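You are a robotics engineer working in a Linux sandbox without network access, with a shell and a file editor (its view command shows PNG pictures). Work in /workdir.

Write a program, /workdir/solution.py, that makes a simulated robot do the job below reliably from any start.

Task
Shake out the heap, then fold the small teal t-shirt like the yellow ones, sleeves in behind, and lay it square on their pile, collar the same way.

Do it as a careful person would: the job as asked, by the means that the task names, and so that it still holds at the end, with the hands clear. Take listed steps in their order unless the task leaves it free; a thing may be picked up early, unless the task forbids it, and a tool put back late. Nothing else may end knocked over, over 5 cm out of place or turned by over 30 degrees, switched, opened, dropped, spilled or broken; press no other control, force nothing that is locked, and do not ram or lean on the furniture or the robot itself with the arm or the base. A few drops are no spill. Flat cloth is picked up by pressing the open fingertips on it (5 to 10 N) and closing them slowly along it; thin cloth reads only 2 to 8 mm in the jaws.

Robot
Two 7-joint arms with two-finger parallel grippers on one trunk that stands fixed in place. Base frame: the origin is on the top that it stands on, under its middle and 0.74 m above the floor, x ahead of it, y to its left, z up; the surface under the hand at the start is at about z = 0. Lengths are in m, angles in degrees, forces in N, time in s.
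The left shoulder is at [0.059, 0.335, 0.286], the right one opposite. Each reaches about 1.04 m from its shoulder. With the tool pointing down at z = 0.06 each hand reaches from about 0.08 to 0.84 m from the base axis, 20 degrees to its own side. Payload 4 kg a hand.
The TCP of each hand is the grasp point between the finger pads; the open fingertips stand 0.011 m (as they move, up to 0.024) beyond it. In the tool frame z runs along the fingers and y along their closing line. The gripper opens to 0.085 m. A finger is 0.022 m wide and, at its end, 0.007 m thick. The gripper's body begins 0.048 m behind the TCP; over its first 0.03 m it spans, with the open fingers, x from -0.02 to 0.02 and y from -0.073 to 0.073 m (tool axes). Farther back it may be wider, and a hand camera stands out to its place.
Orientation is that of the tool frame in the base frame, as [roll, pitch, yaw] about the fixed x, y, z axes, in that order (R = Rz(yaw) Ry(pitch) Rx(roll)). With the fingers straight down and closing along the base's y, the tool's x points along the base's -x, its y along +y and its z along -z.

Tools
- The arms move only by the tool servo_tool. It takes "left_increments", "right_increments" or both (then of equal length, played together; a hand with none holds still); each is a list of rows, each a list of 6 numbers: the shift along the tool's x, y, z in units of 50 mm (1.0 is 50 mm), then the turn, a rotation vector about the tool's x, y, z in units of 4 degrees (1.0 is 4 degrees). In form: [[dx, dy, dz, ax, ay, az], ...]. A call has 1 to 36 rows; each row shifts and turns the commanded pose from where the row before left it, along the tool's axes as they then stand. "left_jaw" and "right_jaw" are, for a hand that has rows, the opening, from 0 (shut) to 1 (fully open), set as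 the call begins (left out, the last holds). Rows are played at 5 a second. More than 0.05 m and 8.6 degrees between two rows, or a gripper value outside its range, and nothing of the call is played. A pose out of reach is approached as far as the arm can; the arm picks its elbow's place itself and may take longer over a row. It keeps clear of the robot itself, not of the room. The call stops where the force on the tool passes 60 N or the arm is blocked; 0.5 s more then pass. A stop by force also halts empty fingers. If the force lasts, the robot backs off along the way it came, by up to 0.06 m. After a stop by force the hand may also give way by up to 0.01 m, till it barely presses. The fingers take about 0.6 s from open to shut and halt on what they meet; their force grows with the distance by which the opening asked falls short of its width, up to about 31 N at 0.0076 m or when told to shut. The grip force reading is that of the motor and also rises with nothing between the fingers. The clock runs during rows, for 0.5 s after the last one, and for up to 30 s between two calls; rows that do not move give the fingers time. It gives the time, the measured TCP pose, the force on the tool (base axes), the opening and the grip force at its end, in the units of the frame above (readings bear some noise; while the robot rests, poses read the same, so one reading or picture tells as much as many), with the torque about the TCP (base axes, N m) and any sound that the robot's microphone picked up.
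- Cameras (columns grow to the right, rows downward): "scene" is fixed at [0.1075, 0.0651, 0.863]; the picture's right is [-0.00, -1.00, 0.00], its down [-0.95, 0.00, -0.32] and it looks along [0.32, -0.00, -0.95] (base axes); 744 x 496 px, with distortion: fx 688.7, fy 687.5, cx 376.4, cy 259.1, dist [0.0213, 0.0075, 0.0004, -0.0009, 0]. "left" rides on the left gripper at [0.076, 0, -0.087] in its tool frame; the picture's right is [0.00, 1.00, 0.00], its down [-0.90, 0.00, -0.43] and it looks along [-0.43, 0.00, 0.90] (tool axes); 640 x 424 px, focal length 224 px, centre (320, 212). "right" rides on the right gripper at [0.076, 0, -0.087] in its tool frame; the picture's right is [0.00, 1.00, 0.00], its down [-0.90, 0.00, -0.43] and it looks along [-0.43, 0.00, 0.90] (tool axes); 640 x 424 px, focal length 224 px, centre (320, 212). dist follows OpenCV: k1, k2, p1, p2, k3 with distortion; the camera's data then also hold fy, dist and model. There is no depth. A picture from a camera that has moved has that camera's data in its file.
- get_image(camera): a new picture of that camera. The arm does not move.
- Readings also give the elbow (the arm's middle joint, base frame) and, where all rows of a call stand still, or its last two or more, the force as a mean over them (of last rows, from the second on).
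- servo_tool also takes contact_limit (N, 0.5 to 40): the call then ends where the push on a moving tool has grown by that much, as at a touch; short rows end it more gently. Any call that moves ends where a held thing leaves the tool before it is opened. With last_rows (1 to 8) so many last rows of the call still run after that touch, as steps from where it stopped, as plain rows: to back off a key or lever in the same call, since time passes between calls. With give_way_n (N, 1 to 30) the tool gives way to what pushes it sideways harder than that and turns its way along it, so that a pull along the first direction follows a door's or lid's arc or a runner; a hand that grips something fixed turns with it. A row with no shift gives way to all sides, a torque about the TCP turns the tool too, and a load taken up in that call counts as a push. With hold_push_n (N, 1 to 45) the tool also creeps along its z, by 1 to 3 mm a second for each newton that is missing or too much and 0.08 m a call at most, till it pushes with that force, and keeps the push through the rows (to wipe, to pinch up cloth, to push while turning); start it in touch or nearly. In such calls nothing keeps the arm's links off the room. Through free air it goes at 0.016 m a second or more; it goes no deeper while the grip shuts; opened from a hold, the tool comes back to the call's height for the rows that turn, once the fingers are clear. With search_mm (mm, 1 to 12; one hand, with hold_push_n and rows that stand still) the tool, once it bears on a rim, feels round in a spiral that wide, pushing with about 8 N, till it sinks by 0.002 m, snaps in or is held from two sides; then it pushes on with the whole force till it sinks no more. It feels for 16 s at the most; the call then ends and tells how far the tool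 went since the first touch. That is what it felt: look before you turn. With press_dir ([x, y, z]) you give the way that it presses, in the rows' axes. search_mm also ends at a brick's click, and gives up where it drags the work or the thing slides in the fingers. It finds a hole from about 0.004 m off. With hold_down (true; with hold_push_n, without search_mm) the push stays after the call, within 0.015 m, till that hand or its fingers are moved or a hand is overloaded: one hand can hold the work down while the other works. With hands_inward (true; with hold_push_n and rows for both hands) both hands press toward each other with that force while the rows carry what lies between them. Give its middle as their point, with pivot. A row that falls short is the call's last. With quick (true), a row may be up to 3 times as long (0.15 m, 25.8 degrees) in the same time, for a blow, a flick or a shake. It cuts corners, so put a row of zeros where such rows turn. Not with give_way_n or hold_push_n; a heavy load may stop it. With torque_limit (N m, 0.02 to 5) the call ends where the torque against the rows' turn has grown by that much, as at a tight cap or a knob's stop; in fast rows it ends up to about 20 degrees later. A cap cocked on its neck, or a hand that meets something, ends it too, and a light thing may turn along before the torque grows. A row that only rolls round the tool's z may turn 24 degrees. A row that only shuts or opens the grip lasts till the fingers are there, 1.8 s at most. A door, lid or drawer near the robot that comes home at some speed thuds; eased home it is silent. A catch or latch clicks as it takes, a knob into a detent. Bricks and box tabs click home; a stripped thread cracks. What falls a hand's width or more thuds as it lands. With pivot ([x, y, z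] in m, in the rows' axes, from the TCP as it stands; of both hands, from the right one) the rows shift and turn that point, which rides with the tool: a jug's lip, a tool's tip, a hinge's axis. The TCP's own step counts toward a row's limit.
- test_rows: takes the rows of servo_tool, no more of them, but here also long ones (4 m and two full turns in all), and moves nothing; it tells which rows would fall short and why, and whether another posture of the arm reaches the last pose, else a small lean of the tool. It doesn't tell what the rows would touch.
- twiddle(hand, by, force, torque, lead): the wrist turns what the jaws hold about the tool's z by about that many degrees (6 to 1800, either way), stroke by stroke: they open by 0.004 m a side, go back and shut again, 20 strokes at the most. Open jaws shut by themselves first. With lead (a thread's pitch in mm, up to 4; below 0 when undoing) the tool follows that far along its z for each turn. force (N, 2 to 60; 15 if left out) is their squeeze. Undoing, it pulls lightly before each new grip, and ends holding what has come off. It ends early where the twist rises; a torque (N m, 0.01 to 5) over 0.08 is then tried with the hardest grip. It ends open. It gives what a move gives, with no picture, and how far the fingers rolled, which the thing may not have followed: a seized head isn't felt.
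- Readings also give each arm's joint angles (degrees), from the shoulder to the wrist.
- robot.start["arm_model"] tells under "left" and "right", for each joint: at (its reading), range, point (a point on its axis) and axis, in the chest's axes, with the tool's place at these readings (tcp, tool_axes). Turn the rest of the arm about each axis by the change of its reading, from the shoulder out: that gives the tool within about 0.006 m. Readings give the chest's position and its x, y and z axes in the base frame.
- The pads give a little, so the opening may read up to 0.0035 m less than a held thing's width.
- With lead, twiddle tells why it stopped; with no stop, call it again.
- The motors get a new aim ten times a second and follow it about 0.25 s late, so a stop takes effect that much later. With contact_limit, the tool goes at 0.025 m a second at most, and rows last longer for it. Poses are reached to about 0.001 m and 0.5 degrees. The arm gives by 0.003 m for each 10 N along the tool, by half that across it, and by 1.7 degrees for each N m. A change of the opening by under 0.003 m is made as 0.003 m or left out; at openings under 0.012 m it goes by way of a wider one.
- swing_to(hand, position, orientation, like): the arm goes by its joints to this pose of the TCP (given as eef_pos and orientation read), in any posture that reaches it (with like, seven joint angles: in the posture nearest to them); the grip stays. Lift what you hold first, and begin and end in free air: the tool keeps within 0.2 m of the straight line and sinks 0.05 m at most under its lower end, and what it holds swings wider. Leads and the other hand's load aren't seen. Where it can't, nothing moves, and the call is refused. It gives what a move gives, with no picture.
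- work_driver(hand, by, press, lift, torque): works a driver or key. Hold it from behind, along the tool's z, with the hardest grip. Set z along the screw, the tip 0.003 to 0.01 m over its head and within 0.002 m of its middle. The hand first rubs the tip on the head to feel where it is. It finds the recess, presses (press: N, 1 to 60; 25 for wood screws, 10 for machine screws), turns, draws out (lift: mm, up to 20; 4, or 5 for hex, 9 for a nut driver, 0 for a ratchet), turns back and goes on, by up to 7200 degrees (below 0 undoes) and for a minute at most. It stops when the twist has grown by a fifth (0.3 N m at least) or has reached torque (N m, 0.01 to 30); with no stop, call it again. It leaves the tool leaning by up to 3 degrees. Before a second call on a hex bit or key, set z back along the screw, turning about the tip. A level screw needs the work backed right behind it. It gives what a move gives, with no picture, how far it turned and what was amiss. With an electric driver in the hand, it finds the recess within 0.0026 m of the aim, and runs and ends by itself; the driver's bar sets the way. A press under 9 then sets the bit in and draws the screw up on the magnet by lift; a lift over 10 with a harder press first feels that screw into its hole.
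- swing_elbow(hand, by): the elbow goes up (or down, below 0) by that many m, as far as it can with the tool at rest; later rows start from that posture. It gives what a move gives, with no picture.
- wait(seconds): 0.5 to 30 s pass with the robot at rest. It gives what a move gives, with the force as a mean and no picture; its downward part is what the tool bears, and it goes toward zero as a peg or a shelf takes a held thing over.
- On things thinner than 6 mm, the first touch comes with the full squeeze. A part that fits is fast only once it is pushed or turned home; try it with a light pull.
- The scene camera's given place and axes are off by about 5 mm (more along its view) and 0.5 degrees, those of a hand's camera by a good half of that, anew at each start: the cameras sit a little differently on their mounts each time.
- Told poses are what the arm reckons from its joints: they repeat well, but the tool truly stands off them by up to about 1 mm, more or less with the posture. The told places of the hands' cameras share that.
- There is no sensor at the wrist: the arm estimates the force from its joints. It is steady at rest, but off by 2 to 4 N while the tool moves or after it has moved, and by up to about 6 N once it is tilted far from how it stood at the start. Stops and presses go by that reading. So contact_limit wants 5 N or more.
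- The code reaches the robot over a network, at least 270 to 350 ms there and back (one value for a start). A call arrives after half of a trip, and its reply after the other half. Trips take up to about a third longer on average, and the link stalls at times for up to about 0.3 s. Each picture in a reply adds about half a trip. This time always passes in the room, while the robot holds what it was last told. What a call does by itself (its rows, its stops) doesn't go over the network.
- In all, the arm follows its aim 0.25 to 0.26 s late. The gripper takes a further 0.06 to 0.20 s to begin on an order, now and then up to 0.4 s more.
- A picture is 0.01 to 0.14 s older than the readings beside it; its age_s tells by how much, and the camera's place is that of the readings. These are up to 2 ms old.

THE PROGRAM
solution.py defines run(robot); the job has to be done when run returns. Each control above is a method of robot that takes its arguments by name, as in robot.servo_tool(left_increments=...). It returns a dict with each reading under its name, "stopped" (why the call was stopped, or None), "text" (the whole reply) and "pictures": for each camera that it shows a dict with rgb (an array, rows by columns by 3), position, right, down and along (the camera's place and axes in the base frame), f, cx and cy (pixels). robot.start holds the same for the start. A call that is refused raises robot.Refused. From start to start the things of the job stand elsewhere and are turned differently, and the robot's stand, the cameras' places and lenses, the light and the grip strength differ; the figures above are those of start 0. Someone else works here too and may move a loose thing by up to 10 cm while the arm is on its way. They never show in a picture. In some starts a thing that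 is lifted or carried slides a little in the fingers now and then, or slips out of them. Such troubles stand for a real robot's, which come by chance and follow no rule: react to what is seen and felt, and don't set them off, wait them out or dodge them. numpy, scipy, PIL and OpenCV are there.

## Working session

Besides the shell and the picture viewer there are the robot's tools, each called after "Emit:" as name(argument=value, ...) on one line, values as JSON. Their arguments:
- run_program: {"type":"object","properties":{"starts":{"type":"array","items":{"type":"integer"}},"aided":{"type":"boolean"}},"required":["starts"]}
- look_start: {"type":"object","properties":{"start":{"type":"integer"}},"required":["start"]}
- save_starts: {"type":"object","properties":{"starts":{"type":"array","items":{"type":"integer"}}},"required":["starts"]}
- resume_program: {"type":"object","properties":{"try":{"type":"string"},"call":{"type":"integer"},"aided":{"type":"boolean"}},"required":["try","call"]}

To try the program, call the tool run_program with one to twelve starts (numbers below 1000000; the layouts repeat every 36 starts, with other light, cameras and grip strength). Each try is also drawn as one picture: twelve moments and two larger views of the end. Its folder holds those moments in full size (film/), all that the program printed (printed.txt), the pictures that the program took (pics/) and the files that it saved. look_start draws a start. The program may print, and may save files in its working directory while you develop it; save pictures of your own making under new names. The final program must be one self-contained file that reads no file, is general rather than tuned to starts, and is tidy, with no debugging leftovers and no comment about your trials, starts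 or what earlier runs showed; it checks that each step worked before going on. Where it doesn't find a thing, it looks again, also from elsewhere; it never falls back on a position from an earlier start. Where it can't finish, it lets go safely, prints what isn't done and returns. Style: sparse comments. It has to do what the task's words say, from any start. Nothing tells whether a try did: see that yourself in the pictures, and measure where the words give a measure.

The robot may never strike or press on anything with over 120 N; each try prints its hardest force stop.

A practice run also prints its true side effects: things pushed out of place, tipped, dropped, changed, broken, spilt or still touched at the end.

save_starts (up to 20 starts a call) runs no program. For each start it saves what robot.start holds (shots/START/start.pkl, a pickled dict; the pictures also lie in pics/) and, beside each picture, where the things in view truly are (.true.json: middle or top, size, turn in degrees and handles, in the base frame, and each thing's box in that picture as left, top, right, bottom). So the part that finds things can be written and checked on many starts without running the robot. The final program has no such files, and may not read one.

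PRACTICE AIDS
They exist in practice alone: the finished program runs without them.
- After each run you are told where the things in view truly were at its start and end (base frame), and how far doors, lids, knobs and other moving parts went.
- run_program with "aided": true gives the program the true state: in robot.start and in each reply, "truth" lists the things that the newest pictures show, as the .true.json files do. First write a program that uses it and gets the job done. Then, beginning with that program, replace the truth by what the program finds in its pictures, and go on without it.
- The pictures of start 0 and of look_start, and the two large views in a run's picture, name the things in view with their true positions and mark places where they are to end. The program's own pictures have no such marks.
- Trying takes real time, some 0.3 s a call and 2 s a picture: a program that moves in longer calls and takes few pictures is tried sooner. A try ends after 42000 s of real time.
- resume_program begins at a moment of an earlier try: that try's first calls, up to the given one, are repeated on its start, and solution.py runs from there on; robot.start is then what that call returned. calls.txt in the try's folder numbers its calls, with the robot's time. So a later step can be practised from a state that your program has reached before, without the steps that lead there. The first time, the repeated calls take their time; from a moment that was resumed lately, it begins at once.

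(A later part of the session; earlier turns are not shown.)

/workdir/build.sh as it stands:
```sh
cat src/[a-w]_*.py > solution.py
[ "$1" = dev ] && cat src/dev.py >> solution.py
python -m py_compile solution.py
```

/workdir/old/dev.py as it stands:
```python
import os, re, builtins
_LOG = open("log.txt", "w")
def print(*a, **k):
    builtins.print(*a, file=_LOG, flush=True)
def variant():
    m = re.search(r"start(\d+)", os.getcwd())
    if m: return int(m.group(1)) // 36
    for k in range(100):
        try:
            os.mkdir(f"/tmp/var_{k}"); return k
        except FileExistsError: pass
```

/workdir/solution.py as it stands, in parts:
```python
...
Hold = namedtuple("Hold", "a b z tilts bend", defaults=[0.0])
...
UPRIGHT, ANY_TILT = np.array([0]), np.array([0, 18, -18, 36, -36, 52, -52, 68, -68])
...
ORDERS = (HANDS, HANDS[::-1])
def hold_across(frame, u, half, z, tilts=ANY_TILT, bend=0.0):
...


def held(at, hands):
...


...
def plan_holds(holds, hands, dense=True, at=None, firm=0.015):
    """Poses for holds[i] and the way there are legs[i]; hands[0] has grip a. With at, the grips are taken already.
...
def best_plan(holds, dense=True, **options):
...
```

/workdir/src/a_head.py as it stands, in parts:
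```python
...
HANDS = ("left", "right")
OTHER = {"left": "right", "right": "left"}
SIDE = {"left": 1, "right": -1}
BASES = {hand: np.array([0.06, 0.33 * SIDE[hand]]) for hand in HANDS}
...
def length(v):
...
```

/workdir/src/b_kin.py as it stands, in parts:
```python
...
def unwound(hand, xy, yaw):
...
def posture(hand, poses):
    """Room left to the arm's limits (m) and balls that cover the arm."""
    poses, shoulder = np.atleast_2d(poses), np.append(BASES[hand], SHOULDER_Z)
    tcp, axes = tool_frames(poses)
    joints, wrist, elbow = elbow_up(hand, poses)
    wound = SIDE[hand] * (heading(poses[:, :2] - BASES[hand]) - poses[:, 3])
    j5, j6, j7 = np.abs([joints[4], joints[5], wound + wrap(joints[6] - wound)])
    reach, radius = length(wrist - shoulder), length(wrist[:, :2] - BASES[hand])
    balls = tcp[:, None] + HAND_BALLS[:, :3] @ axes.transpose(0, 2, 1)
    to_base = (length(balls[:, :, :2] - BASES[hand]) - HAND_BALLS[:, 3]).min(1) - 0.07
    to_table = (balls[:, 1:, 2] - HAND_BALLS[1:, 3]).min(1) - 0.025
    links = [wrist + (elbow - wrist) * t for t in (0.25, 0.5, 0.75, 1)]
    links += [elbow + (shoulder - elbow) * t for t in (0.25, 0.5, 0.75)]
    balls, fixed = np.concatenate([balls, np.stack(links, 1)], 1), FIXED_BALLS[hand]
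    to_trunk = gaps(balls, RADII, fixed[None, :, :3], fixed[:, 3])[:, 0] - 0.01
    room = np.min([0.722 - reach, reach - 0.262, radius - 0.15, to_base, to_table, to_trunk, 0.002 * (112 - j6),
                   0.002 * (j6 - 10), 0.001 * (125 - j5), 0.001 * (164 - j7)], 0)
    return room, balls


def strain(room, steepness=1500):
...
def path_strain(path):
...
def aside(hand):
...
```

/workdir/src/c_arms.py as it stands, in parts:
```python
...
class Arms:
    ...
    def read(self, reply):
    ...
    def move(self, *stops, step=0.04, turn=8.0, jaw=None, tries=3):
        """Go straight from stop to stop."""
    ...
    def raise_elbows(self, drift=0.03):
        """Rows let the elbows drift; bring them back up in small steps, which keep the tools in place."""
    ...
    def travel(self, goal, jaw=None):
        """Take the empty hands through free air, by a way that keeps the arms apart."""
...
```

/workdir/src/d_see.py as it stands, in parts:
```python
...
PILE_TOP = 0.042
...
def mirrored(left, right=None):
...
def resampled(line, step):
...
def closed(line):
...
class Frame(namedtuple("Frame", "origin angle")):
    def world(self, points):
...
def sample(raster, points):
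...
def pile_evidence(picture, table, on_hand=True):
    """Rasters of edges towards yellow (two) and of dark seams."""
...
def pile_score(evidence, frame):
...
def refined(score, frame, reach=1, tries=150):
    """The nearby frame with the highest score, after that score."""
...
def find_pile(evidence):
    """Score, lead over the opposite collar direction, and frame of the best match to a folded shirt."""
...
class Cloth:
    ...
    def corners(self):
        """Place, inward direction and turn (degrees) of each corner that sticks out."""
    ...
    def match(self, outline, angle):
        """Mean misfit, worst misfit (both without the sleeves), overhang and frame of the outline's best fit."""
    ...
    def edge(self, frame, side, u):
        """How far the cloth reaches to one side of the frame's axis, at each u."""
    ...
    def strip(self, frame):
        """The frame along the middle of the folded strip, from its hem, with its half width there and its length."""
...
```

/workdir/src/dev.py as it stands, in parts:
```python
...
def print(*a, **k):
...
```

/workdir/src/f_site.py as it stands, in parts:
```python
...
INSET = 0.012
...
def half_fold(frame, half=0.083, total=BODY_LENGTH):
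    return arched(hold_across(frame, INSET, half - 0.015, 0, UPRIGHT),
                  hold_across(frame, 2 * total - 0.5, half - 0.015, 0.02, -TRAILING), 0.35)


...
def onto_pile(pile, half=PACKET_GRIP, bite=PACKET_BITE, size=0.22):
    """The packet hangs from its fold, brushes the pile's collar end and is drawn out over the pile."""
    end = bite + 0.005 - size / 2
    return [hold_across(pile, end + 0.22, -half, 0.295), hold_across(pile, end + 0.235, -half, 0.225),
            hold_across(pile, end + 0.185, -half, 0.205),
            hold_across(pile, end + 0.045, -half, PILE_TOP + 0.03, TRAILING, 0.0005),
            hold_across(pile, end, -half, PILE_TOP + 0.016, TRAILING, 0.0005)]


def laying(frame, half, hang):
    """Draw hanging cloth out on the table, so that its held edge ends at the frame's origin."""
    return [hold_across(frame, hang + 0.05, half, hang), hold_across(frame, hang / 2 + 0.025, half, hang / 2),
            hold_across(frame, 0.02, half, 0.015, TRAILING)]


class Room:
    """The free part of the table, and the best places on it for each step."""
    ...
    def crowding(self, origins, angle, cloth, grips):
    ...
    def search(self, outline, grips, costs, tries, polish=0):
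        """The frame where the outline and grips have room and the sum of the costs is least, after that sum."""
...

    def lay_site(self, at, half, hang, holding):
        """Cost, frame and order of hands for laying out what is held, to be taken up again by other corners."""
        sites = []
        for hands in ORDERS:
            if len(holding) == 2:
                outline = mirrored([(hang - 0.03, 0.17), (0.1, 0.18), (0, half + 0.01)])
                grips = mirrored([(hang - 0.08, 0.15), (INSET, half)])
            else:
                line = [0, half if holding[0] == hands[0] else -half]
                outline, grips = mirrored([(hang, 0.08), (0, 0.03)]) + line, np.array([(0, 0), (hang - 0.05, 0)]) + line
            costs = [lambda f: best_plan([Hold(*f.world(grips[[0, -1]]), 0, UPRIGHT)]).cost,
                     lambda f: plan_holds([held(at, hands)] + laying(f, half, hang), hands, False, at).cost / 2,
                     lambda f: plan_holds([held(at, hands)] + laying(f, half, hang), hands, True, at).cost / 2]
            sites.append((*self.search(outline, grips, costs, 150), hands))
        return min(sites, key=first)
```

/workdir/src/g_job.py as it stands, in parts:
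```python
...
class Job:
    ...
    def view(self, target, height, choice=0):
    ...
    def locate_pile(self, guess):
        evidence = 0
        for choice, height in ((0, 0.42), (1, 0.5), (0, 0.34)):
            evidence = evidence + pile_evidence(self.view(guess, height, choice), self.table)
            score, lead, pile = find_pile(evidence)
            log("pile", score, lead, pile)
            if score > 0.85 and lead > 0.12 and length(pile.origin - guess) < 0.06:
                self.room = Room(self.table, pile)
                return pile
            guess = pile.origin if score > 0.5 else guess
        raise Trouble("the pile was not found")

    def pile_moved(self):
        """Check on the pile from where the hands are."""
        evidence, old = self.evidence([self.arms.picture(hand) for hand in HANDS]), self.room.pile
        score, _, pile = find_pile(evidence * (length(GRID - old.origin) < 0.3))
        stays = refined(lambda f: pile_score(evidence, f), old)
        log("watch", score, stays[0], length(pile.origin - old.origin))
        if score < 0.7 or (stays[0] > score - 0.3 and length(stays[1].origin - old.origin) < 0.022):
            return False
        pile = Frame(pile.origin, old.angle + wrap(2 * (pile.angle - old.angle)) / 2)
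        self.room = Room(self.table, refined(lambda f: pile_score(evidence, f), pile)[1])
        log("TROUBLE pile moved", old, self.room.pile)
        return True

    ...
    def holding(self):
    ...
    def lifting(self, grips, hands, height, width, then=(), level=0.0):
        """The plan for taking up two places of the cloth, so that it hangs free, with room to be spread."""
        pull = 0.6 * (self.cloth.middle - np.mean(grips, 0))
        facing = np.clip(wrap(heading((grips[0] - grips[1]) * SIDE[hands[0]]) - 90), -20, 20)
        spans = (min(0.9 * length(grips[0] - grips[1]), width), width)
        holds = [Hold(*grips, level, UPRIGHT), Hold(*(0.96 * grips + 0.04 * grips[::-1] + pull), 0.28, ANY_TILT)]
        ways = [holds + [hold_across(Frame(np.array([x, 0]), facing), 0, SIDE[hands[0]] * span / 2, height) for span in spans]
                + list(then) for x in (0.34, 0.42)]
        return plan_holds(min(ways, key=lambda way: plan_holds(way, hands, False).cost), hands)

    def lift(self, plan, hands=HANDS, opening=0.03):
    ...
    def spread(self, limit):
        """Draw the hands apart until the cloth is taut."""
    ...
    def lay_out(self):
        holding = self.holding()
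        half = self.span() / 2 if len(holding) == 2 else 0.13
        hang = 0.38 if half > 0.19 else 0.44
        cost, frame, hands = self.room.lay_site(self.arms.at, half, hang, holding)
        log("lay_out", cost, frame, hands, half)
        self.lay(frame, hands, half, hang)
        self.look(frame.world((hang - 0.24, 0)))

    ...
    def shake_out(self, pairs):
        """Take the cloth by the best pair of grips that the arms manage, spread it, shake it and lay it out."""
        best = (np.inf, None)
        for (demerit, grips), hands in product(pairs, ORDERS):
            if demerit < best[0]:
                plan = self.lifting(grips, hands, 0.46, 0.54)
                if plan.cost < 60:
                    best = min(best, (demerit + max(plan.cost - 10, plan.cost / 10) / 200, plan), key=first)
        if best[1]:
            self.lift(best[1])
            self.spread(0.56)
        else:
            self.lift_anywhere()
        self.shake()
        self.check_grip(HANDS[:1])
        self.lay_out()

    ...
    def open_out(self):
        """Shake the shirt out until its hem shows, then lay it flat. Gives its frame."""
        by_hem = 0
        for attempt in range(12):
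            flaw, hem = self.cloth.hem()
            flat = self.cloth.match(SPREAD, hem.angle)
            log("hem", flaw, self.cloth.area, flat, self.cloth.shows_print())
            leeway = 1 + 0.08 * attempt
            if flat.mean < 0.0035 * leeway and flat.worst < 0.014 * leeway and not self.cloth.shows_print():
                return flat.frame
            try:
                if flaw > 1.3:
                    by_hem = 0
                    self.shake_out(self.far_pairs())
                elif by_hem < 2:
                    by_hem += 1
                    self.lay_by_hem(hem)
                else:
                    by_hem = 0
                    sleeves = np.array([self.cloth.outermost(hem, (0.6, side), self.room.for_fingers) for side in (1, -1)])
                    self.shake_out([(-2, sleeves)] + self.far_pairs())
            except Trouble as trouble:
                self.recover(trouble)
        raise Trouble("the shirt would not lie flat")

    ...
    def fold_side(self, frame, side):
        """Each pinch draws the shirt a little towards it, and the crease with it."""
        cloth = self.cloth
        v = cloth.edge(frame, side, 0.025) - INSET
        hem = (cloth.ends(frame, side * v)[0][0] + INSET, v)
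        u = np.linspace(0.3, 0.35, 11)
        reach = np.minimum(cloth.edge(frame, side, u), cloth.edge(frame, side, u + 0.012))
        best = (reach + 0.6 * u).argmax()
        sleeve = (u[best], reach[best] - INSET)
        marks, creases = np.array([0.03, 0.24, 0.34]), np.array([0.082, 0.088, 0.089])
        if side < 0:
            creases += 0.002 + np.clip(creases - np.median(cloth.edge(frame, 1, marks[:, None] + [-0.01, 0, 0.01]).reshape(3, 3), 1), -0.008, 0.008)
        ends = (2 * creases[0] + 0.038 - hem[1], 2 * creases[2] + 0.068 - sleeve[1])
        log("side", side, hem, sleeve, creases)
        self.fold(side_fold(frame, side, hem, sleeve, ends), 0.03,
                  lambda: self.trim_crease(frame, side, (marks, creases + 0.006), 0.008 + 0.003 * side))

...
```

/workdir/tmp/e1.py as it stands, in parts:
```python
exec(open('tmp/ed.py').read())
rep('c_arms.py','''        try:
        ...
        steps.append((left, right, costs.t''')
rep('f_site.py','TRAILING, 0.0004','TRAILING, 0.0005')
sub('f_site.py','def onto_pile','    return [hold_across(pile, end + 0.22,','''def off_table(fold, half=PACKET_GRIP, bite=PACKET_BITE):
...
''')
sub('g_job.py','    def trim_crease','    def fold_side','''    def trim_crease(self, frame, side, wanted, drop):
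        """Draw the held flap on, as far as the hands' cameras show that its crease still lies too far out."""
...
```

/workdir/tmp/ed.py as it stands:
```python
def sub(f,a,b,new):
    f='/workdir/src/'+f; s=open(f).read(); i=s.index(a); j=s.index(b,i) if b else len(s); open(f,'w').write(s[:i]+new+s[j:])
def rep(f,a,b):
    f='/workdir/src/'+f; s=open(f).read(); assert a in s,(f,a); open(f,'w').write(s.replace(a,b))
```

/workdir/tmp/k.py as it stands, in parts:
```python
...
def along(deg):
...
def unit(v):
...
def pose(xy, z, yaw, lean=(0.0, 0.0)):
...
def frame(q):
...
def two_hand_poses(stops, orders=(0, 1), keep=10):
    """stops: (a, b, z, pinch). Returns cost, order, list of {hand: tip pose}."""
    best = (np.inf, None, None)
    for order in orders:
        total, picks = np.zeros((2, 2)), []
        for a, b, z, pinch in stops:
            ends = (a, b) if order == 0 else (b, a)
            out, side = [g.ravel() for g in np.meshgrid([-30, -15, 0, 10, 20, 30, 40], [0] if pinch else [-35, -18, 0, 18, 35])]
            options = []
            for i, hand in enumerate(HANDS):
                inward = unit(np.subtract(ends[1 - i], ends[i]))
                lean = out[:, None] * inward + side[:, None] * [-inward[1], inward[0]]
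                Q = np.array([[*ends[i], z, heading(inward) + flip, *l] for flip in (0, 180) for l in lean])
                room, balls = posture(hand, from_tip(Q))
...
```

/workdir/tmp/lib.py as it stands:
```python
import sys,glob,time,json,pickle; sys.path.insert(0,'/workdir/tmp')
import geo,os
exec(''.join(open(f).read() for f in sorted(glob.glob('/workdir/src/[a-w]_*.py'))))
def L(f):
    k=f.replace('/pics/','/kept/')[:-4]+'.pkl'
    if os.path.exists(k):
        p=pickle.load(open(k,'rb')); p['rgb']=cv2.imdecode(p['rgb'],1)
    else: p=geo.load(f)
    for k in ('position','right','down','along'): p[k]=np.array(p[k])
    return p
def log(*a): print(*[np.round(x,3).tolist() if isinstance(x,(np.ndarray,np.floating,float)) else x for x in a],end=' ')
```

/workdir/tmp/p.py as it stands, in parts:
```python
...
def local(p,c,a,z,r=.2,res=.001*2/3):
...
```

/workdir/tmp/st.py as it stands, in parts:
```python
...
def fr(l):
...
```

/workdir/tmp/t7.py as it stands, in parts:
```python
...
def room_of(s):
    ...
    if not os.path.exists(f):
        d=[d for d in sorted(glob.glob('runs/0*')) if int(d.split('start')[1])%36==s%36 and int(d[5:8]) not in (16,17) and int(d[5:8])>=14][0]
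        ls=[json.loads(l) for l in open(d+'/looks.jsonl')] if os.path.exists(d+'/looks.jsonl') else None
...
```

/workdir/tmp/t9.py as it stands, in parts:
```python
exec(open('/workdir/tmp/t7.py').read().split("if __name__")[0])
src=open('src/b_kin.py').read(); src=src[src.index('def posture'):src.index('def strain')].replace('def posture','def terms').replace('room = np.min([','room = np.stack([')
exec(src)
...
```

```bash
cd /workdir && python - <<'E'
exec(open('tmp/ed.py').read())
rep('b_kin.py','''    room = np.min([0.722 - reach, reach - 0.262, radius - 0.15, to_base, to_table, to_trunk, 0.002 * (112 - j6),''','''    in_front = np.minimum(length(poses[:, :2] - BASES[hand]) - 0.115, poses[:, 0] - 0.01)
    room = np.min([0.722 - reach, reach - 0.262, radius - 0.15, to_base, to_table, to_trunk, in_front, 0.002 * (112 - j6),''')
rep('f_site.py','hands, True, at).cost / 2]','hands, True, at).cost]')
rep('f_site.py','end = bite + 0.005 - size / 2','end = bite + 0.01 - size / 2')
rep('f_site.py','TRAILING, 0.0005)','TRAILING, 0.00028)')
rep('f_site.py','2 * total - 0.5,','2 * total - 0.504,')
rep('g_job.py','''        reach = np.minimum(cloth.edge(frame, side, u), cloth.edge(frame, side, u + 0.012))
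        best = (reach + 0.6 * u).argmax()
        sleeve = (u[best], reach[best] - INSET)
        marks, creases = np.array([0.03, 0.24, 0.34]), np.array([0.082, 0.088, 0.089])''','''        reach = np.minimum(cloth.edge(frame, side, u), cloth.edge(frame, side, u + 0.012)) - INSET
        reach += np.clip(sample(self.room.for_fingers, frame.world(np.c_[u, side * reach])) + 0.004, np.minimum(0.155 - reach, 0), 0)
        best = (reach + 0.6 * u).argmax()
        sleeve = (u[best], reach[best])
        marks, creases = np.array([0.03, 0.24, 0.34]), np.array([0.086, 0.092, 0.092])''')
rep('g_job.py','''        evidence = 0
        for choice, height in ((0, 0.42), (1, 0.5), (0, 0.34)):
            evidence = evidence + pile_evidence(self.view(guess, height, choice), self.table)
            score, lead, pile = find_pile(evidence)''','''        evidence = []
        for choice, height in ((0, 0.42), (1, 0.5), (0, 0.34)):
            evidence.append(pile_evidence(self.view(guess, height, choice), self.table))
            score, lead, pile = find_pile(np.mean(evidence[-2:], 0))''')
rep('g_job.py','score > 0.85 and lead > 0.12','score > 0.9 - 0.08 * len(evidence) and lead > 0.11')
rep('g_job.py','''        if score < 0.7 or (stays[0] > score - 0.3 and length(stays[1].origin - old.origin) < 0.022):''','''        if score < 0.7 or length((stays[1] if stays[0] > score - 0.3 else pile).origin - old.origin) < 0.022:''')
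rep('g_job.py','if flaw > 1.3:','if flaw > 1.3 or self.cloth.area < 0.06:')
E
cat > tmp/t13.py <<'E'
__name__='x'
exec(open('tmp/t7.py').read())
for s in map(int,sys.argv[1:]):
    r=room_of(s); o=[]; t0=time.time()
    for half,(yl,yr) in product((.213,.268),((90,90),(90,-90))):
        at={'left':pose((.42,half),.46,yl),'right':pose((.42,-half),.46,yr)}
        c,f,h=r.lay_site(at,half,.38,HANDS); H=laying(f,half,.38)
        p=plan_holds([held(at,h),held(at,h)._replace(z=.44),H[0]._replace(z=.42)]+H,h,at=at)
        o.append('%4.1f (%.2f %5.2f %4d) ca %4.1f'%(c,*f.origin,f.angle,p.cost))
    print(s,' | '.join(o),'%ds'%(time.time()-t0),flush=True)
E
(python tmp/t13.py 32 12 19 15 > tmp/o1.txt &) ; python tmp/t12.py 32 15 29 27; cat tmp/o1.txt
```

```text
32 21.6 (0.16  0.00  -44) tr  9.2 st 1.0 30 -15|10 10 > 30 0|-8 -8 || 58.9 (0.11 -0.05  -30) tr  9.2 st 1.1 30 -15|10 10 > 30 0|-8 -8 31s
15 14.1 (0.30 -0.18   49) tr 18.0 st 1.4 0 30|10 10 > -14 29|-32 -21 || 21.4 (0.50  0.09 -116) tr 35.4 st 2.0 0 30|18 9 > -28 30|-33 -9 54s
29 19.0 (0.39  0.18  -95) tr 22.4 st 1.8 20 30|10 10 > 30 40|-8 -8 || 18.3 (0.39  0.15 -101) tr 23.6 st 1.8 20 30|10 10 > 30 40|-8 -8 48s
27 19.9 (0.27 -0.22   65) tr 24.5 st 0.9 0 30|10 10 > 1 42|-8 25 || 19.5 (0.44  0.13 -114) tr 25.9 st 0.9 10 30|18 9 > 11 42|-7 25 61s
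32 49.9 (0.11 -0.29   30) ca 25.2 | 48.0 (0.11 -0.29   30) ca 23.9 | 66.6 (0.10 -0.16    0) ca  9.4 | 63.4 (0.10 -0.16    0) ca  7.3 4s
12 11.4 (0.14  0.08  -30) ca  7.0 | 15.2 (0.14  0.08  -30) ca  9.6 | 12.2 (0.14  0.07  -30) ca  7.4 | 16.1 (0.10  0.06  -15) ca 10.4 5s
19 33.2 (0.15  0.03  -45) ca 18.4 | 32.4 (0.33  0.04 -105) ca 26.0 | 46.6 (0.14  0.30   30) ca  8.6 | 46.6 (0.14  0.30   30) ca  8.6 4s
15  3.4 (0.55 -0.19  135) ca  3.1 |  3.5 (0.61 -0.09 -165) ca  4.1 |  3.5 (0.58 -0.20 -180) ca  3.9 |  3.0 (0.58 -0.20 -180) ca  3.2 8s
```

```bash
cd /workdir && cat > tmp/t14.py <<'E'
__name__='x'
exec(open('tmp/t7.py').read())
T=[]
for s in (32,19,12):
    r=room_of(s); im=np.dstack([r.for_cloth>0,r.for_fingers>0,r.table]).astype(np.uint8)*200
    T.append(im[::-1,::-1][60:,60:-60])
cv2.imwrite('tmp/a.jpg',np.hstack(T))
r=room_of(32)
for half in (.213,.268):
  for f,h in ((Frame(np.array([.12,-.03]),-30),HANDS),(Frame(np.array([.36,.03]),-120),HANDS),(Frame(np.array([.36,.03]),-120),HANDS[::-1])):
    hang=.38; outline = mirrored([(hang - 0.03, 0.17), (0.1, 0.18), (0, half + 0.01)]); grips = mirrored([(hang - 0.08, 0.15), (INSET, half)])
    o=[]
    for yl,yr in product((90,-90),repeat=2):
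        at={'left':pose((.42,half),.46,yl),'right':pose((.42,-half),.46,yr)}
        p=plan_holds([held(at,h)]+laying(f,half,.38),h,at=at); o.append(round(p.cost))
    print(half,f,h,r.crowding(*f,resampled(closed(outline),.04),grips),best_plan([Hold(*f.world(grips[[0,-1]]),0,UPRIGHT)]).cost,o,np.round(path_strain(sum(p.legs,[]))))
E
python tmp/t14.py
```

```text
0.213 Frame(origin=array([ 0.12, -0.03]), angle=-30) ('left', 'right') [3.63052728] 0.34822276447358846 [75, 93, 75, 93] [ 1.  0.  0.  0.  0. 60. 28.]
0.213 Frame(origin=array([0.36, 0.03]), angle=-120) ('left', 'right') [1.37253895] 0.3469387755102041 [244, 718, 279, 722] [  1.   0.  28.  95. 108. 176. 152.  93.  31.   9.]
0.213 Frame(origin=array([0.36, 0.03]), angle=-120) ('right', 'left') [1.37253895] 0.3469387755102041 [99, 97, 89, 88] [ 1.  0.  0. 84.  1.  0.  0.  0.]
0.268 Frame(origin=array([ 0.12, -0.03]), angle=-30) ('left', 'right') [25.99034864] 0.34822276447358846 [211, 224, 211, 224] [  1.   0.   0.   0.   1. 149.  69.]
0.268 Frame(origin=array([0.36, 0.03]), angle=-120) ('left', 'right') [3.88644596] 0.3469387755102041 [576, 966, 629, 986] [  1.   0. 106. 128. 162. 214. 181. 117.  30.  26.]
0.268 Frame(origin=array([0.36, 0.03]), angle=-120) ('right', 'left') [3.88644596] 0.3469387755102041 [266, 264, 260, 258] [  1.   0.   0. 170.  73.  10.   1.   0.]
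```

View /workdir/tmp/a.jpg

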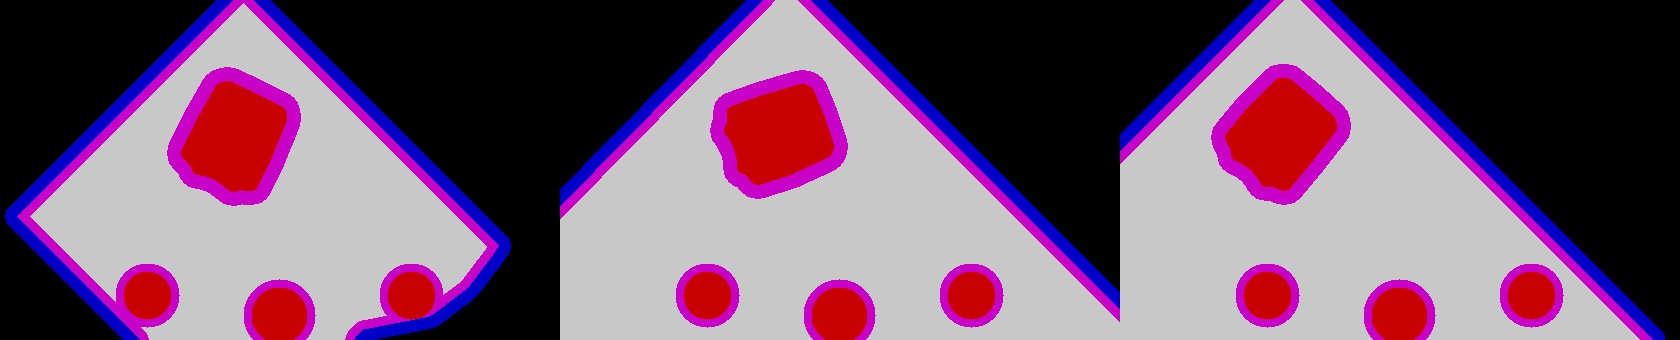

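```bash
cd /workdir && python - <<'E'
exec(open('tmp/ed.py').read())
rep('b_kin.py','''    in_front = np.minimum(length(poses[:, :2] - BASES[hand]) - 0.115, poses[:, 0] - 0.01)
''','')
rep('b_kin.py','to_trunk, in_front, ','to_trunk, ')
rep('b_kin.py','''    to_table = (balls''','''    to_base = np.minimum(to_base, length(poses[:, :2] - BASES[hand]) - 0.092)
    to_table = (balls''')
sub('f_site.py','    def lay_site(','\n\n\n','''    def lay_site(self, half, hang, holding=HANDS, at=None):
        """Cost, frame and order of hands for laying out what is held, to be taken up again by other corners."""
        sites = []
        for hands in ORDERS:
            start = held(at, hands) if at else hanging(hands, 0.4, 0, 2 * half, 0.46)
            if len(holding) == 2:
                outline = mirrored([(hang - 0.03, 0.17), (0.1, 0.18), (0, half + 0.01)])
                grips = mirrored([(hang - 0.08, 0.15), (INSET, half)])
            else:
                line = [0, half if holding[0] == hands[0] else -half]
                outline, grips = mirrored([(hang, 0.08), (0, 0.03)]) + line, np.array([(0, 0), (hang - 0.05, 0)]) + line
            costs = [lambda f: best_plan([Hold(*f.world(grips[[0, -1]]), 0, UPRIGHT)]).cost,
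                     lambda f: plan_holds([start] + laying(f, half, hang), hands, False, at).cost / 2,
                     lambda f: plan_holds([start] + laying(f, half, hang), hands, True, at).cost]
            sites.append((*self.search(outline, grips, costs, 150, 1), hands))
        return min(sites, key=first)''')
rep('f_site.py','def laying(frame, half, hang):','''def hanging(hands, x, facing, span, height):
    return hold_across(Frame(np.array([x, 0]), facing), 0, SIDE[hands[0]] * span / 2, height)


def laying(frame, half, hang):''')
rep('g_job.py','''        ways = [holds + [hold_across(Frame(np.array([x, 0]), facing), 0, SIDE[hands[0]] * span / 2, height) for span in spans]
                + list(then) for x in (0.34, 0.42)]''','''        ways = [holds + [hanging(hands, x, facing, span, height) for span in spans] + list(then) for x in (0.34, 0.42)]''')
rep('g_job.py','self.room.lay_site(self.arms.at, half, hang, holding)','self.room.lay_site(half, hang, holding, self.arms.at)')
sub('g_job.py','        best = (np.inf, None)\n        for (demerit','            self.spread(0.56)','''        best = (np.inf, None, None)
        for (demerit, grips), hands in product(pairs, ORDERS):
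            if demerit < best[0]:
                cost = self.lifting(grips, hands, 0.46, 0.54).cost
                if cost < 60:
                    best = min(best, (demerit + max(cost - 10, cost / 10) / 200, grips, hands), key=first)
        _, grips, hands = best
        if hands:
            _, site, order = self.room.lay_site(0.23, 0.38)
            self.lift(self.lifting(grips, hands, 0.46, 0.54, laying(site, 0.23 if hands == order else -0.23, 0.38)))
''')
E
cat > tmp/t13.py <<'E'
__name__='x'
exec(open('tmp/t7.py').read())
class C: middle=np.array([.3,-.1])
for s in map(int,sys.argv[1:]):
    r=room_of(s); o=[]; t0=time.time(); j=Job.__new__(Job); j.cloth=C
    c,site,order=r.lay_site(.23,.38)
    for half,a in product((.213,.268),(20,-50)):
        grips=C.middle+np.array([[1],[-1]])*.1*along(a+90)
        p=j.lifting(grips,HANDS,.46,2*half,laying(site,.23 if order==HANDS else -.23,.38)); at=p.legs[3][-1]
        c,f,h=r.lay_site(half,.38,HANDS,at); H=laying(f,half,.38)
        p=plan_holds([held(at,h),held(at,h)._replace(z=.44),H[0]._replace(z=.42)]+H,h,at=at)
        P=sum(p.legs,[]); near=min(length(resampled(np.array([q[k][:2] for q in P]),.005)-BASES[k]).min() for k in HANDS)
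        o.append('%4.1f (%.2f %5.2f %4d %s) ca %4.1f %.3f'%(c,*f.origin,f.angle,h[0][0],p.cost,near))
    print(s,' | '.join(o),'%ds'%(time.time()-t0),flush=True)
E
(python tmp/t13.py $(seq 0 17) > tmp/o1.txt &) ; python tmp/t13.py $(seq 18 35) > tmp/o2.txt; sleep 20; cat tmp/o1.txt tmp/o2.txt | awk '$2>5 || $22>7 || $1==0'
```

```text
0  1.2 (0.65 -0.06 -175 r) ca  1.4 0.183 |  1.3 (0.68 -0.09 -178 r) ca  1.2 0.196 |  1.3 (0.66 -0.06 -175 r) ca  1.4 0.197 |  1.2 (0.66 -0.07 -175 r) ca  1.4 0.200 18s
3  5.2 (0.45 -0.24  135 r) ca  5.0 0.126 |  5.3 (0.45 -0.24  135 r) ca  4.9 0.126 |  7.1 (0.46 -0.21  133 r) ca  5.9 0.105 |  7.2 (0.47 -0.22  135 r) ca  6.0 0.102 17s
19  5.3 (0.37  0.02 -124 r) ca  4.9 0.243 |  6.7 (0.37  0.02 -125 r) ca  6.6 0.239 | 12.1 (0.12  0.35   23 l) ca  8.2 0.271 | 11.1 (0.12  0.35   23 l) ca  7.2 0.270 16sTraceback (most recent call last):
  File "/workdir/tmp/t13.py", line 5, in <module>
    r=room_of(s); o=[]; t0=time.time(); j=Job.__new__(Job); j.cloth=C
  File "<string>", line 8, in room_of
  File "<string>", line 8, in L
  File "/workdir/tmp/geo.py", line 18, in load
    p=json.load(open(f[:-4]+'.json')); p['rgb']=cv2.imread(f)[:,:,::-1].copy(); return p
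                ~~~~^^^^^^^^^^^^^^^^
FileNotFoundError: [Errno 2] No such file or directory: 'runs/018_start60/pics/002_left.json'
```

```bash
cd /workdir && ls tmp/room*.pkl | sed 's/[^0-9]//g' | sort -n | tr '\n' ' '; sed -i "s/and int(d\[5:8\])>=14\]\[0\]/and int(d[5:8])>=14 and (os.path.isdir(d+'\/kept') or glob.glob(d+'\/pics\/*.json'))][0]/" tmp/t7.py; cat tmp/o1.txt | cut -c1-40 | tail -3; (python tmp/t13.py 25 26 27 28 29 30 > tmp/o3.txt &) ; python tmp/t13.py 31 32 33 34 35 12; sleep 5; cat tmp/o3.txt
```

```text
0 1 2 3 4 5 6 7 8 9 10 11 12 13 14 15 16 17 18 19 20 21 22 23 27 29 32 33 35 3  5.2 (0.45 -0.24  135 r) ca  5.0 0.126
4  2.6 (0.20 -0.25   11 l) ca  2.7 0.236
5  4.5 (0.39  0.09 -122 r) ca  3.8 0.203
31  1.8 (0.55  0.07 -157 r) ca  1.8 0.173 |  1.5 (0.55  0.06 -157 r) ca  1.5 0.177 |  2.3 (0.55 -0.02 -161 r) ca  2.2 0.180 |  2.2 (0.54 -0.01 -160 r) ca  2.0 0.181 32s
32  5.8 (0.37  0.01 -123 r) ca  6.4 0.252 |  7.6 (0.36  0.00 -125 r) ca  7.1 0.250 | 13.7 (0.36  0.04 -115 r) ca  9.5 0.204 | 16.6 (0.37  0.03 -114 r) ca 11.6 0.209 24s
33  1.7 (0.53 -0.30 -179 r) ca  2.0 0.173 |  3.1 (0.53 -0.35 -179 r) ca  3.4 0.166 |  1.3 (0.53 -0.31 -180 r) ca  1.5 0.221 |  4.4 (0.53 -0.30 -180 r) ca  5.1 0.175 30s
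34  1.6 (0.54 -0.30 -179 r) ca  1.7 0.172 |  3.2 (0.54 -0.34 -180 r) ca  3.6 0.166 |  1.4 (0.53 -0.31 -180 r) ca  1.6 0.223 |  3.2 (0.54 -0.30 -180 r) ca  3.6 0.177 22s
35  1.6 (0.66 -0.07 -186 r) ca  1.4 0.179 |  2.3 (0.51 -0.16  149 r) ca  2.3 0.162 |  1.3 (0.66 -0.07 -175 r) ca  1.4 0.196 |  1.2 (0.66 -0.06 -174 r) ca  1.4 0.204 32s
12  8.4 (0.41  0.18 -120 r) ca  5.6 0.170 |  9.6 (0.13  0.08  -21 l) ca  5.9 0.178 | 10.3 (0.14  0.07  -28 l) ca  6.9 0.121 |  9.4 (0.13  0.07  -24 l) ca  6.0 0.129 26s
25  1.7 (0.60 -0.09 -171 r) ca  2.1 0.152 |  1.4 (0.59 -0.09 -169 r) ca  2.2 0.154 |  1.6 (0.60 -0.09 -172 r) ca  1.3 0.175 |  1.6 (0.61 -0.12 -175 r) ca  1.7 0.172 29s
26  3.7 (0.43  0.07 -125 r) ca  3.5 0.243 |  3.5 (0.46 -0.19  140 r) ca  3.7 0.144 |  6.5 (0.40  0.08 -113 r) ca  5.5 0.184 |  6.0 (0.48 -0.20  136 r) ca  5.3 0.113 30s
27  2.2 (0.24 -0.19   14 l) ca  3.3 0.255 |  2.6 (0.24  0.16  -15 l) ca  3.6 0.257 |  2.2 (0.55 -0.17 -173 r) ca  1.9 0.179 |  2.0 (0.55  0.17  173 r) ca  1.8 0.181 48s
28  2.2 (0.24 -0.19   14 l) ca  3.3 0.255 |  3.2 (0.47 -0.12  150 r) ca  3.5 0.160 |  1.4 (0.56 -0.25 -176 r) ca  1.5 0.221 |  2.7 (0.57 -0.25 -177 r) ca  3.3 0.187 41s
```

```bash
cd /workdir && cat > tmp/pm.py <<'E'
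__name__='x'
exec(open('tmp/st.py').read()); exec(open('tmp/t7.py').read())
def log(*a): pass
rng=np.random.default_rng(0); T=[]
for d in sorted(glob.glob(f'runs/{sys.argv[1]}_*'),key=lambda d:int(d.split('start')[1])):
    pics={}; st=False; s=int(d.split('start')[1])
    for l in open(d+'/log.txt'):
        m=re.match(r"  look (\w+) \['(.*?)'",l)
        if m: pics[m[1]]=m[2]
        if l.startswith('pile'): P=fr(l)
        if l.startswith('stack'): st=True
        if l.startswith('watch') and st:
            st=False; j=Job.__new__(Job); j.table=room_of(s).table; ims={k:L(d+'/pics/'+v) for k,v in pics.items()}
            class A: picture=staticmethod(lambda c:ims[c])
            j.arms=A; o=[]
            for r in (0,.03,.06,.1):
                j.room=Room(j.table,Frame(P.origin+r*along(rng.uniform(0,360)),P.angle)); mv=j.pile_moved()
                o.append((int(mv),np.round(P.local(j.room.pile.origin)*1e3).astype(int).tolist(),round(j.room.pile.angle-P.angle)))
            each=[refined(lambda f: pile_score(e,f),P) for e in [pile_evidence(ims[k],j.table,k!='scene') for k in ('scene','left','right')]]
            print(s,l.strip(),o,[(round(float(a),2),np.round(P.local(f.origin)*1e3).astype(int).tolist()) for a,f in each],flush=True)
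E
python tmp/pm.py 021
```

```text
97 watch 1.396 1.396 0.006 [(0, [0, 0], 0), (1, [6, 0], 1), (1, [6, 0], 1), (1, [6, 0], 1)] [(0.18, [19, -16]), (0.73, [7, -1]), (0.62, [3, 1])]
98 watch 1.778 1.778 0.002 [(0, [0, 0], 0), (1, [0, 0], 0), (1, [0, 0], 0), (1, [0, 0], 0)] [(0.49, [0, 1]), (0.54, [0, -2]), (0.81, [2, -1])]
99 watch 1.54 1.54 0.002 [(0, [0, 0], 0), (1, [0, -2], 0), (1, [0, -2], 0), (1, [0, -2], 0)] [(0.3, [4, -7]), (0.7, [-5, -2]), (0.7, [1, -2])]
100 watch 1.336 1.336 0.005 [(0, [0, 0], 0), (1, [0, 5], 0), (1, [0, 5], 0), (1, [0, 5], 0)] [(0.33, [-9, 14]), (0.72, [-11, 8]), (0.9, [2, 2])]
101 watch 0.701 0.736 0.009 [(0, [0, 0], 0), (1, [9, 3], 4), (1, [9, 3], 4), (1, [9, 3], 4)] [(0.22, [-7, 8]), (0.36, [9, 2]), (0.47, [-5, 0])]
102 watch 1.627 1.627 0.007 [(0, [0, 0], 0), (1, [1, 7], -1), (1, [1, 7], -1), (1, [1, 7], -1)] [(0.4, [3, 7]), (0.51, [1, 3]), (0.85, [0, 10])]
103 watch 1.69 1.691 0.003 [(0, [0, 0], 0), (1, [2, -2], 0), (1, [2, -2], 0), (1, [2, -2], 0)] [(0.24, [0, -6]), (0.72, [0, -1]), (0.83, [4, 0])]
104 watch 1.452 1.452 0.01 [(0, [0, 0], 0), (1, [10, 1], 0), (1, [10, 1], 0), (1, [10, 1], 0)] [(0.26, [3, 1]), (0.61, [14, -1]), (0.71, [8, 3])]
105 watch 1.377 1.377 0.007 [(0, [0, 0], 0), (1, [6, 0], -1), (1, [6, 0], -1), (1, [6, 0], -1)] [(0.0, [0, 0]), (0.79, [9, -3]), (0.86, [3, 5])]
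106 watch 1.935 1.935 0.006 [(0, [0, 0], 0), (1, [4, -4], 0), (1, [4, -4], 0), (1, [4, -4], 0)] [(0.5, [-5, -10]), (0.78, [7, -3]), (0.76, [0, -3])]
107 watch 2.032 2.032 0.008 [(0, [0, 0], 0), (1, [7, 5], 1), (1, [7, 5], 1), (1, [7, 5], 1)] [(0.44, [11, 2]), (0.77, [2, 3]), (0.92, [8, 6])]
123 watch 2.122 2.122 0.007 [(0, [0, 0], 0), (1, [-6, 3], 1), (1, [-6, 3], 1), (1, [-6, 3], 1)] [(0.97, [-9, 3]), (0.49, [-5, 6]), (0.75, [-4, 2])]
123 watch 2.165 2.165 0.006 [(0, [0, 0], 0), (1, [-5, 3], 1), (1, [-5, 3], 1), (1, [-5, 3], 1)] [(0.98, [-8, 3]), (0.49, [-5, 8]), (0.81, [-3, 2])]
```

```bash
cd /workdir && cat >> src/dev.py <<'E'
_inspect=Job.inspect
def _inspect2(job,leeway):
    _inspect(job,leeway)
    pile=job.room.pile; n=int(re.search(r"start(\d+)", os.getcwd()).group(1)); opts=[]
    if n%2: way=[(u,z) for u in (0.0,-0.035,-0.07,-0.098) for z in (.05,.014,.014,.05)]
    else: way=[(-.03,.05),(-.04,.026),(-.08,.018),(-.11,.014),(-.135,.014),(-.135,.05)]
    for h,fl,sl in product(HANDS,(0,180),(0,15,-15)):
        yaw=unwound(h,pile.origin,pile.angle+fl); lean=unit(pile.origin-BASES[h])@along(pile.angle)*sl*along(pile.angle)
        qs=[pose(pile.world((u,0)),PILE_TOP+z-.0138,yaw,lean) for u,z in way]
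        opts.append((strain(posture(h,qs)[0]).max()+abs(sl)/30,h,qs))
    c,h,qs=min(opts,key=first); log("SMOOTH",n%2,c,h)
    with suppress(Trouble):
        job.arms.travel({h:qs[0]+pose((0,0),.06,0),OTHER[h]:aside(OTHER[h])},.085); job.arms.raise_elbows()
        job.arms.move(*[{h:q} for q in qs[:3]],step=.012); job.arms.move(*[{h:q} for q in qs[3:]],step=.012)
        _inspect(job,leeway)
Job.inspect=_inspect2
E
cp -r src old/src_022; sh build.sh dev
```

```text
(no output)
```

Emit:
run_program(starts=[109,110,111,113,115,119,120,127,135,138,139,140], aided=true)

```text
start 109: the program ran to its end; ended at 508 s after 250 calls; force stops 0; side effects: none; picture: runs/022_start109/film.png
truly, at the start (base frame, m): small teal t-shirt middle [0.287, 0.146, 0.031], its own corners (two of the hem, then the upper outer ends) [[0.254, 0.139, 0.008], [0.279, 0.129, 0.001], [0.335, 0.054, 0.001], [0.271, 0.249, 0.002]], the middle of its top edge [0.332, 0.158, 0.002], 21% lying open; folded yellow t-shirt middle [0.227, -0.124, 0.031], turned -88.0 degrees; folded yellow t-shirt middle [0.226, -0.132, 0.01], turned -91.0 degrees
truly, at the end (base frame, m): small teal t-shirt middle [0.221, -0.118, 0.055], its own corners (two of the hem, then the upper outer ends) [[0.316, -0.055, 0.043], [0.302, -0.145, 0.05], [0.216, -0.175, 0.06], [0.274, -0.125, 0.066]], the middle of its top edge [0.344, -0.114, 0.044], 29% lying open

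start 110: the program ran to its end; ended at 364 s after 195 calls; force stops 0; side effects: none; picture: runs/022_start110/film.png
truly, at the start (base frame, m): small teal t-shirt middle [0.331, -0.052, 0.031], its own corners (two of the hem, then the upper outer ends) [[0.363, -0.063, 0.008], [0.347, -0.042, 0.001], [0.341, 0.052, 0.001], [0.289, -0.147, 0.002]], the middle of its top edge [0.287, -0.037, 0.002], 22% lying open; folded yellow t-shirt middle [0.499, 0.159, 0.031], turned 43.0 degrees; folded yellow t-shirt middle [0.508, 0.166, 0.01], turned 40.0 degrees
truly, at the end (base frame, m): small teal t-shirt middle [0.537, 0.122, 0.053], its own corners (two of the hem, then the upper outer ends) [[0.421, 0.174, 0.054], [0.5, 0.192, 0.069], [0.514, 0.134, 0.066], [0.55, 0.199, 0.053]], the middle of its top edge [0.476, 0.207, 0.061], 26% lying open

start 111: the program ran to its end; ended at 341 s after 168 calls; force stops 0; side effects: none; picture: runs/022_start111/film.png
truly, at the start (base frame, m): small teal t-shirt middle [0.305, -0.041, 0.031], its own corners (two of the hem, then the upper outer ends) [[0.335, -0.055, 0.008], [0.322, -0.032, 0.001], [0.323, 0.062, 0.001], [0.254, -0.131, 0.002]], the middle of its top edge [0.261, -0.023, 0.002], 21% lying open; folded yellow t-shirt middle [0.526, 0.163, 0.031], turned 35.0 degrees; folded yellow t-shirt middle [0.537, 0.17, 0.01], turned 33.0 degrees
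truly, at the end (base frame, m): small teal t-shirt middle [0.532, 0.154, 0.055], its own corners (two of the hem, then the upper outer ends) [[0.445, 0.197, 0.045], [0.512, 0.225, 0.048], [0.582, 0.217, 0.053], [0.477, 0.172, 0.061]], the middle of its top edge [0.462, 0.256, 0.043], 28% lying open

start 113: the program ran to its end; ended at 371 s after 194 calls; force stops 0; side effects: none; picture: runs/022_start113/film.png
truly, at the start (base frame, m): small teal t-shirt middle [0.281, 0.01, 0.031], its own corners (two of the hem, then the upper outer ends) [[0.308, -0.009, 0.008], [0.299, 0.016, 0.001], [0.317, 0.107, 0.001], [0.215, -0.07, 0.002]], the middle of its top edge [0.241, 0.036, 0.002], 22% lying open; folded yellow t-shirt middle [0.493, 0.198, 0.031], turned 68.0 degrees; folded yellow t-shirt middle [0.497, 0.205, 0.01], turned 65.0 degrees
truly, at the end (base frame, m): small teal t-shirt middle [0.507, 0.194, 0.054], its own corners (two of the hem, then the upper outer ends) [[0.397, 0.201, 0.048], [0.43, 0.26, 0.048], [0.487, 0.247, 0.051], [0.496, 0.138, 0.053]], the middle of its top edge [0.398, 0.228, 0.043], 27% lying open

start 115: the program ran to its end; ended at 364 s after 182 calls; force stops 0; side effects: none; picture: runs/022_start115/film.png
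truly, at the start (base frame, m): small teal t-shirt middle [0.265, -0.16, 0.031], its own corners (two of the hem, then the upper outer ends) [[0.298, -0.156, 0.008], [0.274, -0.144, 0.001], [0.226, -0.064, 0.001], [0.27, -0.264, 0.002]], the middle of its top edge [0.218, -0.168, 0.002], 22% lying open; folded yellow t-shirt middle [0.311, 0.108, 0.031], turned 102.0 degrees; folded yellow t-shirt middle [0.309, 0.11, 0.01], turned 100.0 degrees
truly, at the end (base frame, m): small teal t-shirt middle [0.326, 0.112, 0.053], its own corners (two of the hem, then the upper outer ends) [[0.25, 0.048, 0.047], [0.218, 0.149, 0.046], [0.304, 0.118, 0.064], [0.291, 0.041, 0.051]], the middle of its top edge [0.212, 0.092, 0.043], 28% lying open

start 119: the program ran to its end; ended at 365 s after 185 calls; force stops 0; side effects: none; picture: runs/022_start119/film.png
truly, at the start (base frame, m): small teal t-shirt middle [0.238, -0.154, 0.031], its own corners (two of the hem, then the upper outer ends) [[0.271, -0.145, 0.008], [0.245, -0.137, 0.001], [0.184, -0.066, 0.001], [0.261, -0.256, 0.002]], the middle of its top edge [0.194, -0.169, 0.002], 21% lying open; folded yellow t-shirt middle [0.295, 0.129, 0.031], turned 102.0 degrees; folded yellow t-shirt middle [0.293, 0.131, 0.01], turned 99.0 degrees
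truly, at the end (base frame, m): small teal t-shirt middle [0.303, 0.125, 0.055], its own corners (two of the hem, then the upper outer ends) [[0.229, 0.048, 0.043], [0.215, 0.15, 0.05], [0.266, 0.176, 0.053], [0.247, 0.116, 0.048]], the middle of its top edge [0.186, 0.089, 0.044], 28% lying open

start 120: the program ran to its end; ended at 377 s after 190 calls; force stops 0; side effects: none; picture: runs/022_start120/film.png
truly, at the start (base frame, m): small teal t-shirt middle [0.247, 0.071, 0.031], its own corners (two of the hem, then the upper outer ends) [[0.275, 0.053, 0.008], [0.265, 0.077, 0.001], [0.28, 0.17, 0.001], [0.184, -0.012, 0.002]], the middle of its top edge [0.207, 0.095, 0.002], 21% lying open; folded yellow t-shirt middle [0.458, 0.301, 0.031], turned 49.0 degrees; folded yellow t-shirt middle [0.461, 0.306, 0.01], turned 46.0 degrees
truly, at the end (base frame, m): small teal t-shirt middle [0.485, 0.277, 0.055], its own corners (two of the hem, then the upper outer ends) [[0.414, 0.292, 0.07], [0.455, 0.365, 0.067], [0.491, 0.34, 0.056], [0.475, 0.288, 0.051]], the middle of its top edge [0.389, 0.319, 0.062], 26% lying open; folded yellow t-shirt middle [0.458, 0.301, 0.031], turned 49.0 degrees; folded yellow t-shirt middle [0.461, 0.306, 0.01], turned 46.0 degrees

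start 127: the program ran to its end; ended at 372 s after 186 calls; force stops 0; side effects: none; picture: runs/022_start127/film.png
truly, at the start (base frame, m): small teal t-shirt middle [0.241, -0.071, 0.031], its own corners (two of the hem, then the upper outer ends) [[0.266, -0.093, 0.008], [0.26, -0.068, 0.001], [0.29, 0.021, 0.001], [0.166, -0.142, 0.002]], the middle of its top edge [0.206, -0.04, 0.002], 21% lying open; folded yellow t-shirt middle [0.462, 0.158, 0.031], turned 20.0 degrees; folded yellow t-shirt middle [0.468, 0.155, 0.01], turned 17.0 degrees
truly, at the end (base frame, m): small teal t-shirt middle [0.476, 0.143, 0.056], its own corners (two of the hem, then the upper outer ends) [[0.403, 0.223, 0.046], [0.486, 0.226, 0.054], [0.504, 0.19, 0.065], [0.511, 0.185, 0.05]], the middle of its top edge [0.428, 0.245, 0.043], 26% lying open

start 135: the program ran to its end; ended at 366 s after 180 calls; force stops 0; side effects: none; picture: runs/022_start135/film.png
truly, at the start (base frame, m): small teal t-shirt middle [0.371, 0.256, 0.031], its own corners (two of the hem, then the upper outer ends) [[0.404, 0.263, 0.008], [0.38, 0.273, 0.001], [0.325, 0.349, 0.001], [0.385, 0.153, 0.002]], the middle of its top edge [0.326, 0.245, 0.002], 22% lying open; folded yellow t-shirt middle [0.341, 0.555, 0.031], turned 118.0 degrees; folded yellow t-shirt middle [0.339, 0.567, 0.01], turned 116.0 degrees
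truly, at the end (base frame, m): small teal t-shirt middle [0.348, 0.557, 0.055], its own corners (two of the hem, then the upper outer ends) [[0.301, 0.472, 0.049], [0.235, 0.561, 0.049], [0.329, 0.539, 0.057], [0.303, 0.53, 0.058]], the middle of its top edge [0.241, 0.514, 0.043], 29% lying open; folded yellow t-shirt middle [0.341, 0.555, 0.031], turned 118.0 degrees; folded yellow t-shirt middle [0.339, 0.567, 0.01], turned 116.0 degrees

start 138: the program ran to its end; ended at 419 s after 208 calls; force stops 0; side effects: none; picture: runs/022_start138/film.png
truly, at the start (base frame, m): small teal t-shirt middle [0.287, 0.115, 0.031], its own corners (two of the hem, then the upper outer ends) [[0.321, 0.121, 0.008], [0.296, 0.132, 0.001], [0.242, 0.208, 0.001], [0.3, 0.012, 0.002]], the middle of its top edge [0.242, 0.104, 0.002], 21% lying open; folded yellow t-shirt middle [0.277, 0.406, 0.031], turned 115.0 degrees; folded yellow t-shirt middle [0.275, 0.416, 0.01], turned 113.0 degrees
truly, at the end (base frame, m): small teal t-shirt middle [0.289, 0.411, 0.054], its own corners (two of the hem, then the upper outer ends) [[0.23, 0.333, 0.051], [0.173, 0.422, 0.046], [0.259, 0.449, 0.053], [0.287, 0.369, 0.049]], the middle of its top edge [0.177, 0.369, 0.043], 29% lying open; folded yellow t-shirt middle [0.277, 0.406, 0.031], turned 115.0 degrees; folded yellow t-shirt middle [0.275, 0.416, 0.01], turned 113.0 degrees

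start 139: the program ran to its end; ended at 966 s after 459 calls; force stops 0; side effects: none; picture: runs/022_start139/film.png
truly, at the start (base frame, m): small teal t-shirt middle [0.381, 0.133, 0.031], its own corners (two of the hem, then the upper outer ends) [[0.41, 0.15, 0.008], [0.384, 0.152, 0.001], [0.308, 0.208, 0.001], [0.426, 0.04, 0.002]], the middle of its top edge [0.341, 0.109, 0.002], 21% lying open; folded yellow t-shirt middle [0.361, 0.451, 0.031], turned 117.0 degrees; folded yellow t-shirt middle [0.359, 0.462, 0.01], turned 115.0 degrees
truly, at the end (base frame, m): small teal t-shirt middle [0.378, 0.463, 0.056], its own corners (two of the hem, then the upper outer ends) [[0.328, 0.393, 0.052], [0.295, 0.434, 0.049], [0.341, 0.487, 0.059], [0.384, 0.395, 0.051]], the middle of its top edge [0.271, 0.412, 0.043], 27% lying open; folded yellow t-shirt middle [0.361, 0.451, 0.031], turned 117.0 degrees; folded yellow t-shirt middle [0.359, 0.462, 0.01], turned 115.0 degrees

start 140: the program ran to its end; ended at 341 s after 180 calls; force stops 0; side effects: none; picture: runs/022_start140/film.png
truly, at the start (base frame, m): small teal t-shirt middle [0.216, -0.107, 0.031], its own corners (two of the hem, then the upper outer ends) [[0.244, -0.126, 0.008], [0.234, -0.102, 0.001], [0.251, -0.009, 0.001], [0.151, -0.188, 0.002]], the middle of its top edge [0.176, -0.082, 0.002], 22% lying open; folded yellow t-shirt middle [0.449, 0.114, 0.031], turned 64.0 degrees; folded yellow t-shirt middle [0.451, 0.119, 0.01], turned 61.0 degrees
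truly, at the end (base frame, m): small teal t-shirt middle [0.481, 0.098, 0.055], its own corners (two of the hem, then the upper outer ends) [[0.358, 0.121, 0.055], [0.399, 0.191, 0.058], [0.442, 0.082, 0.066], [0.438, 0.062, 0.063]], the middle of its top edge [0.404, 0.159, 0.064], 27% lying open
```

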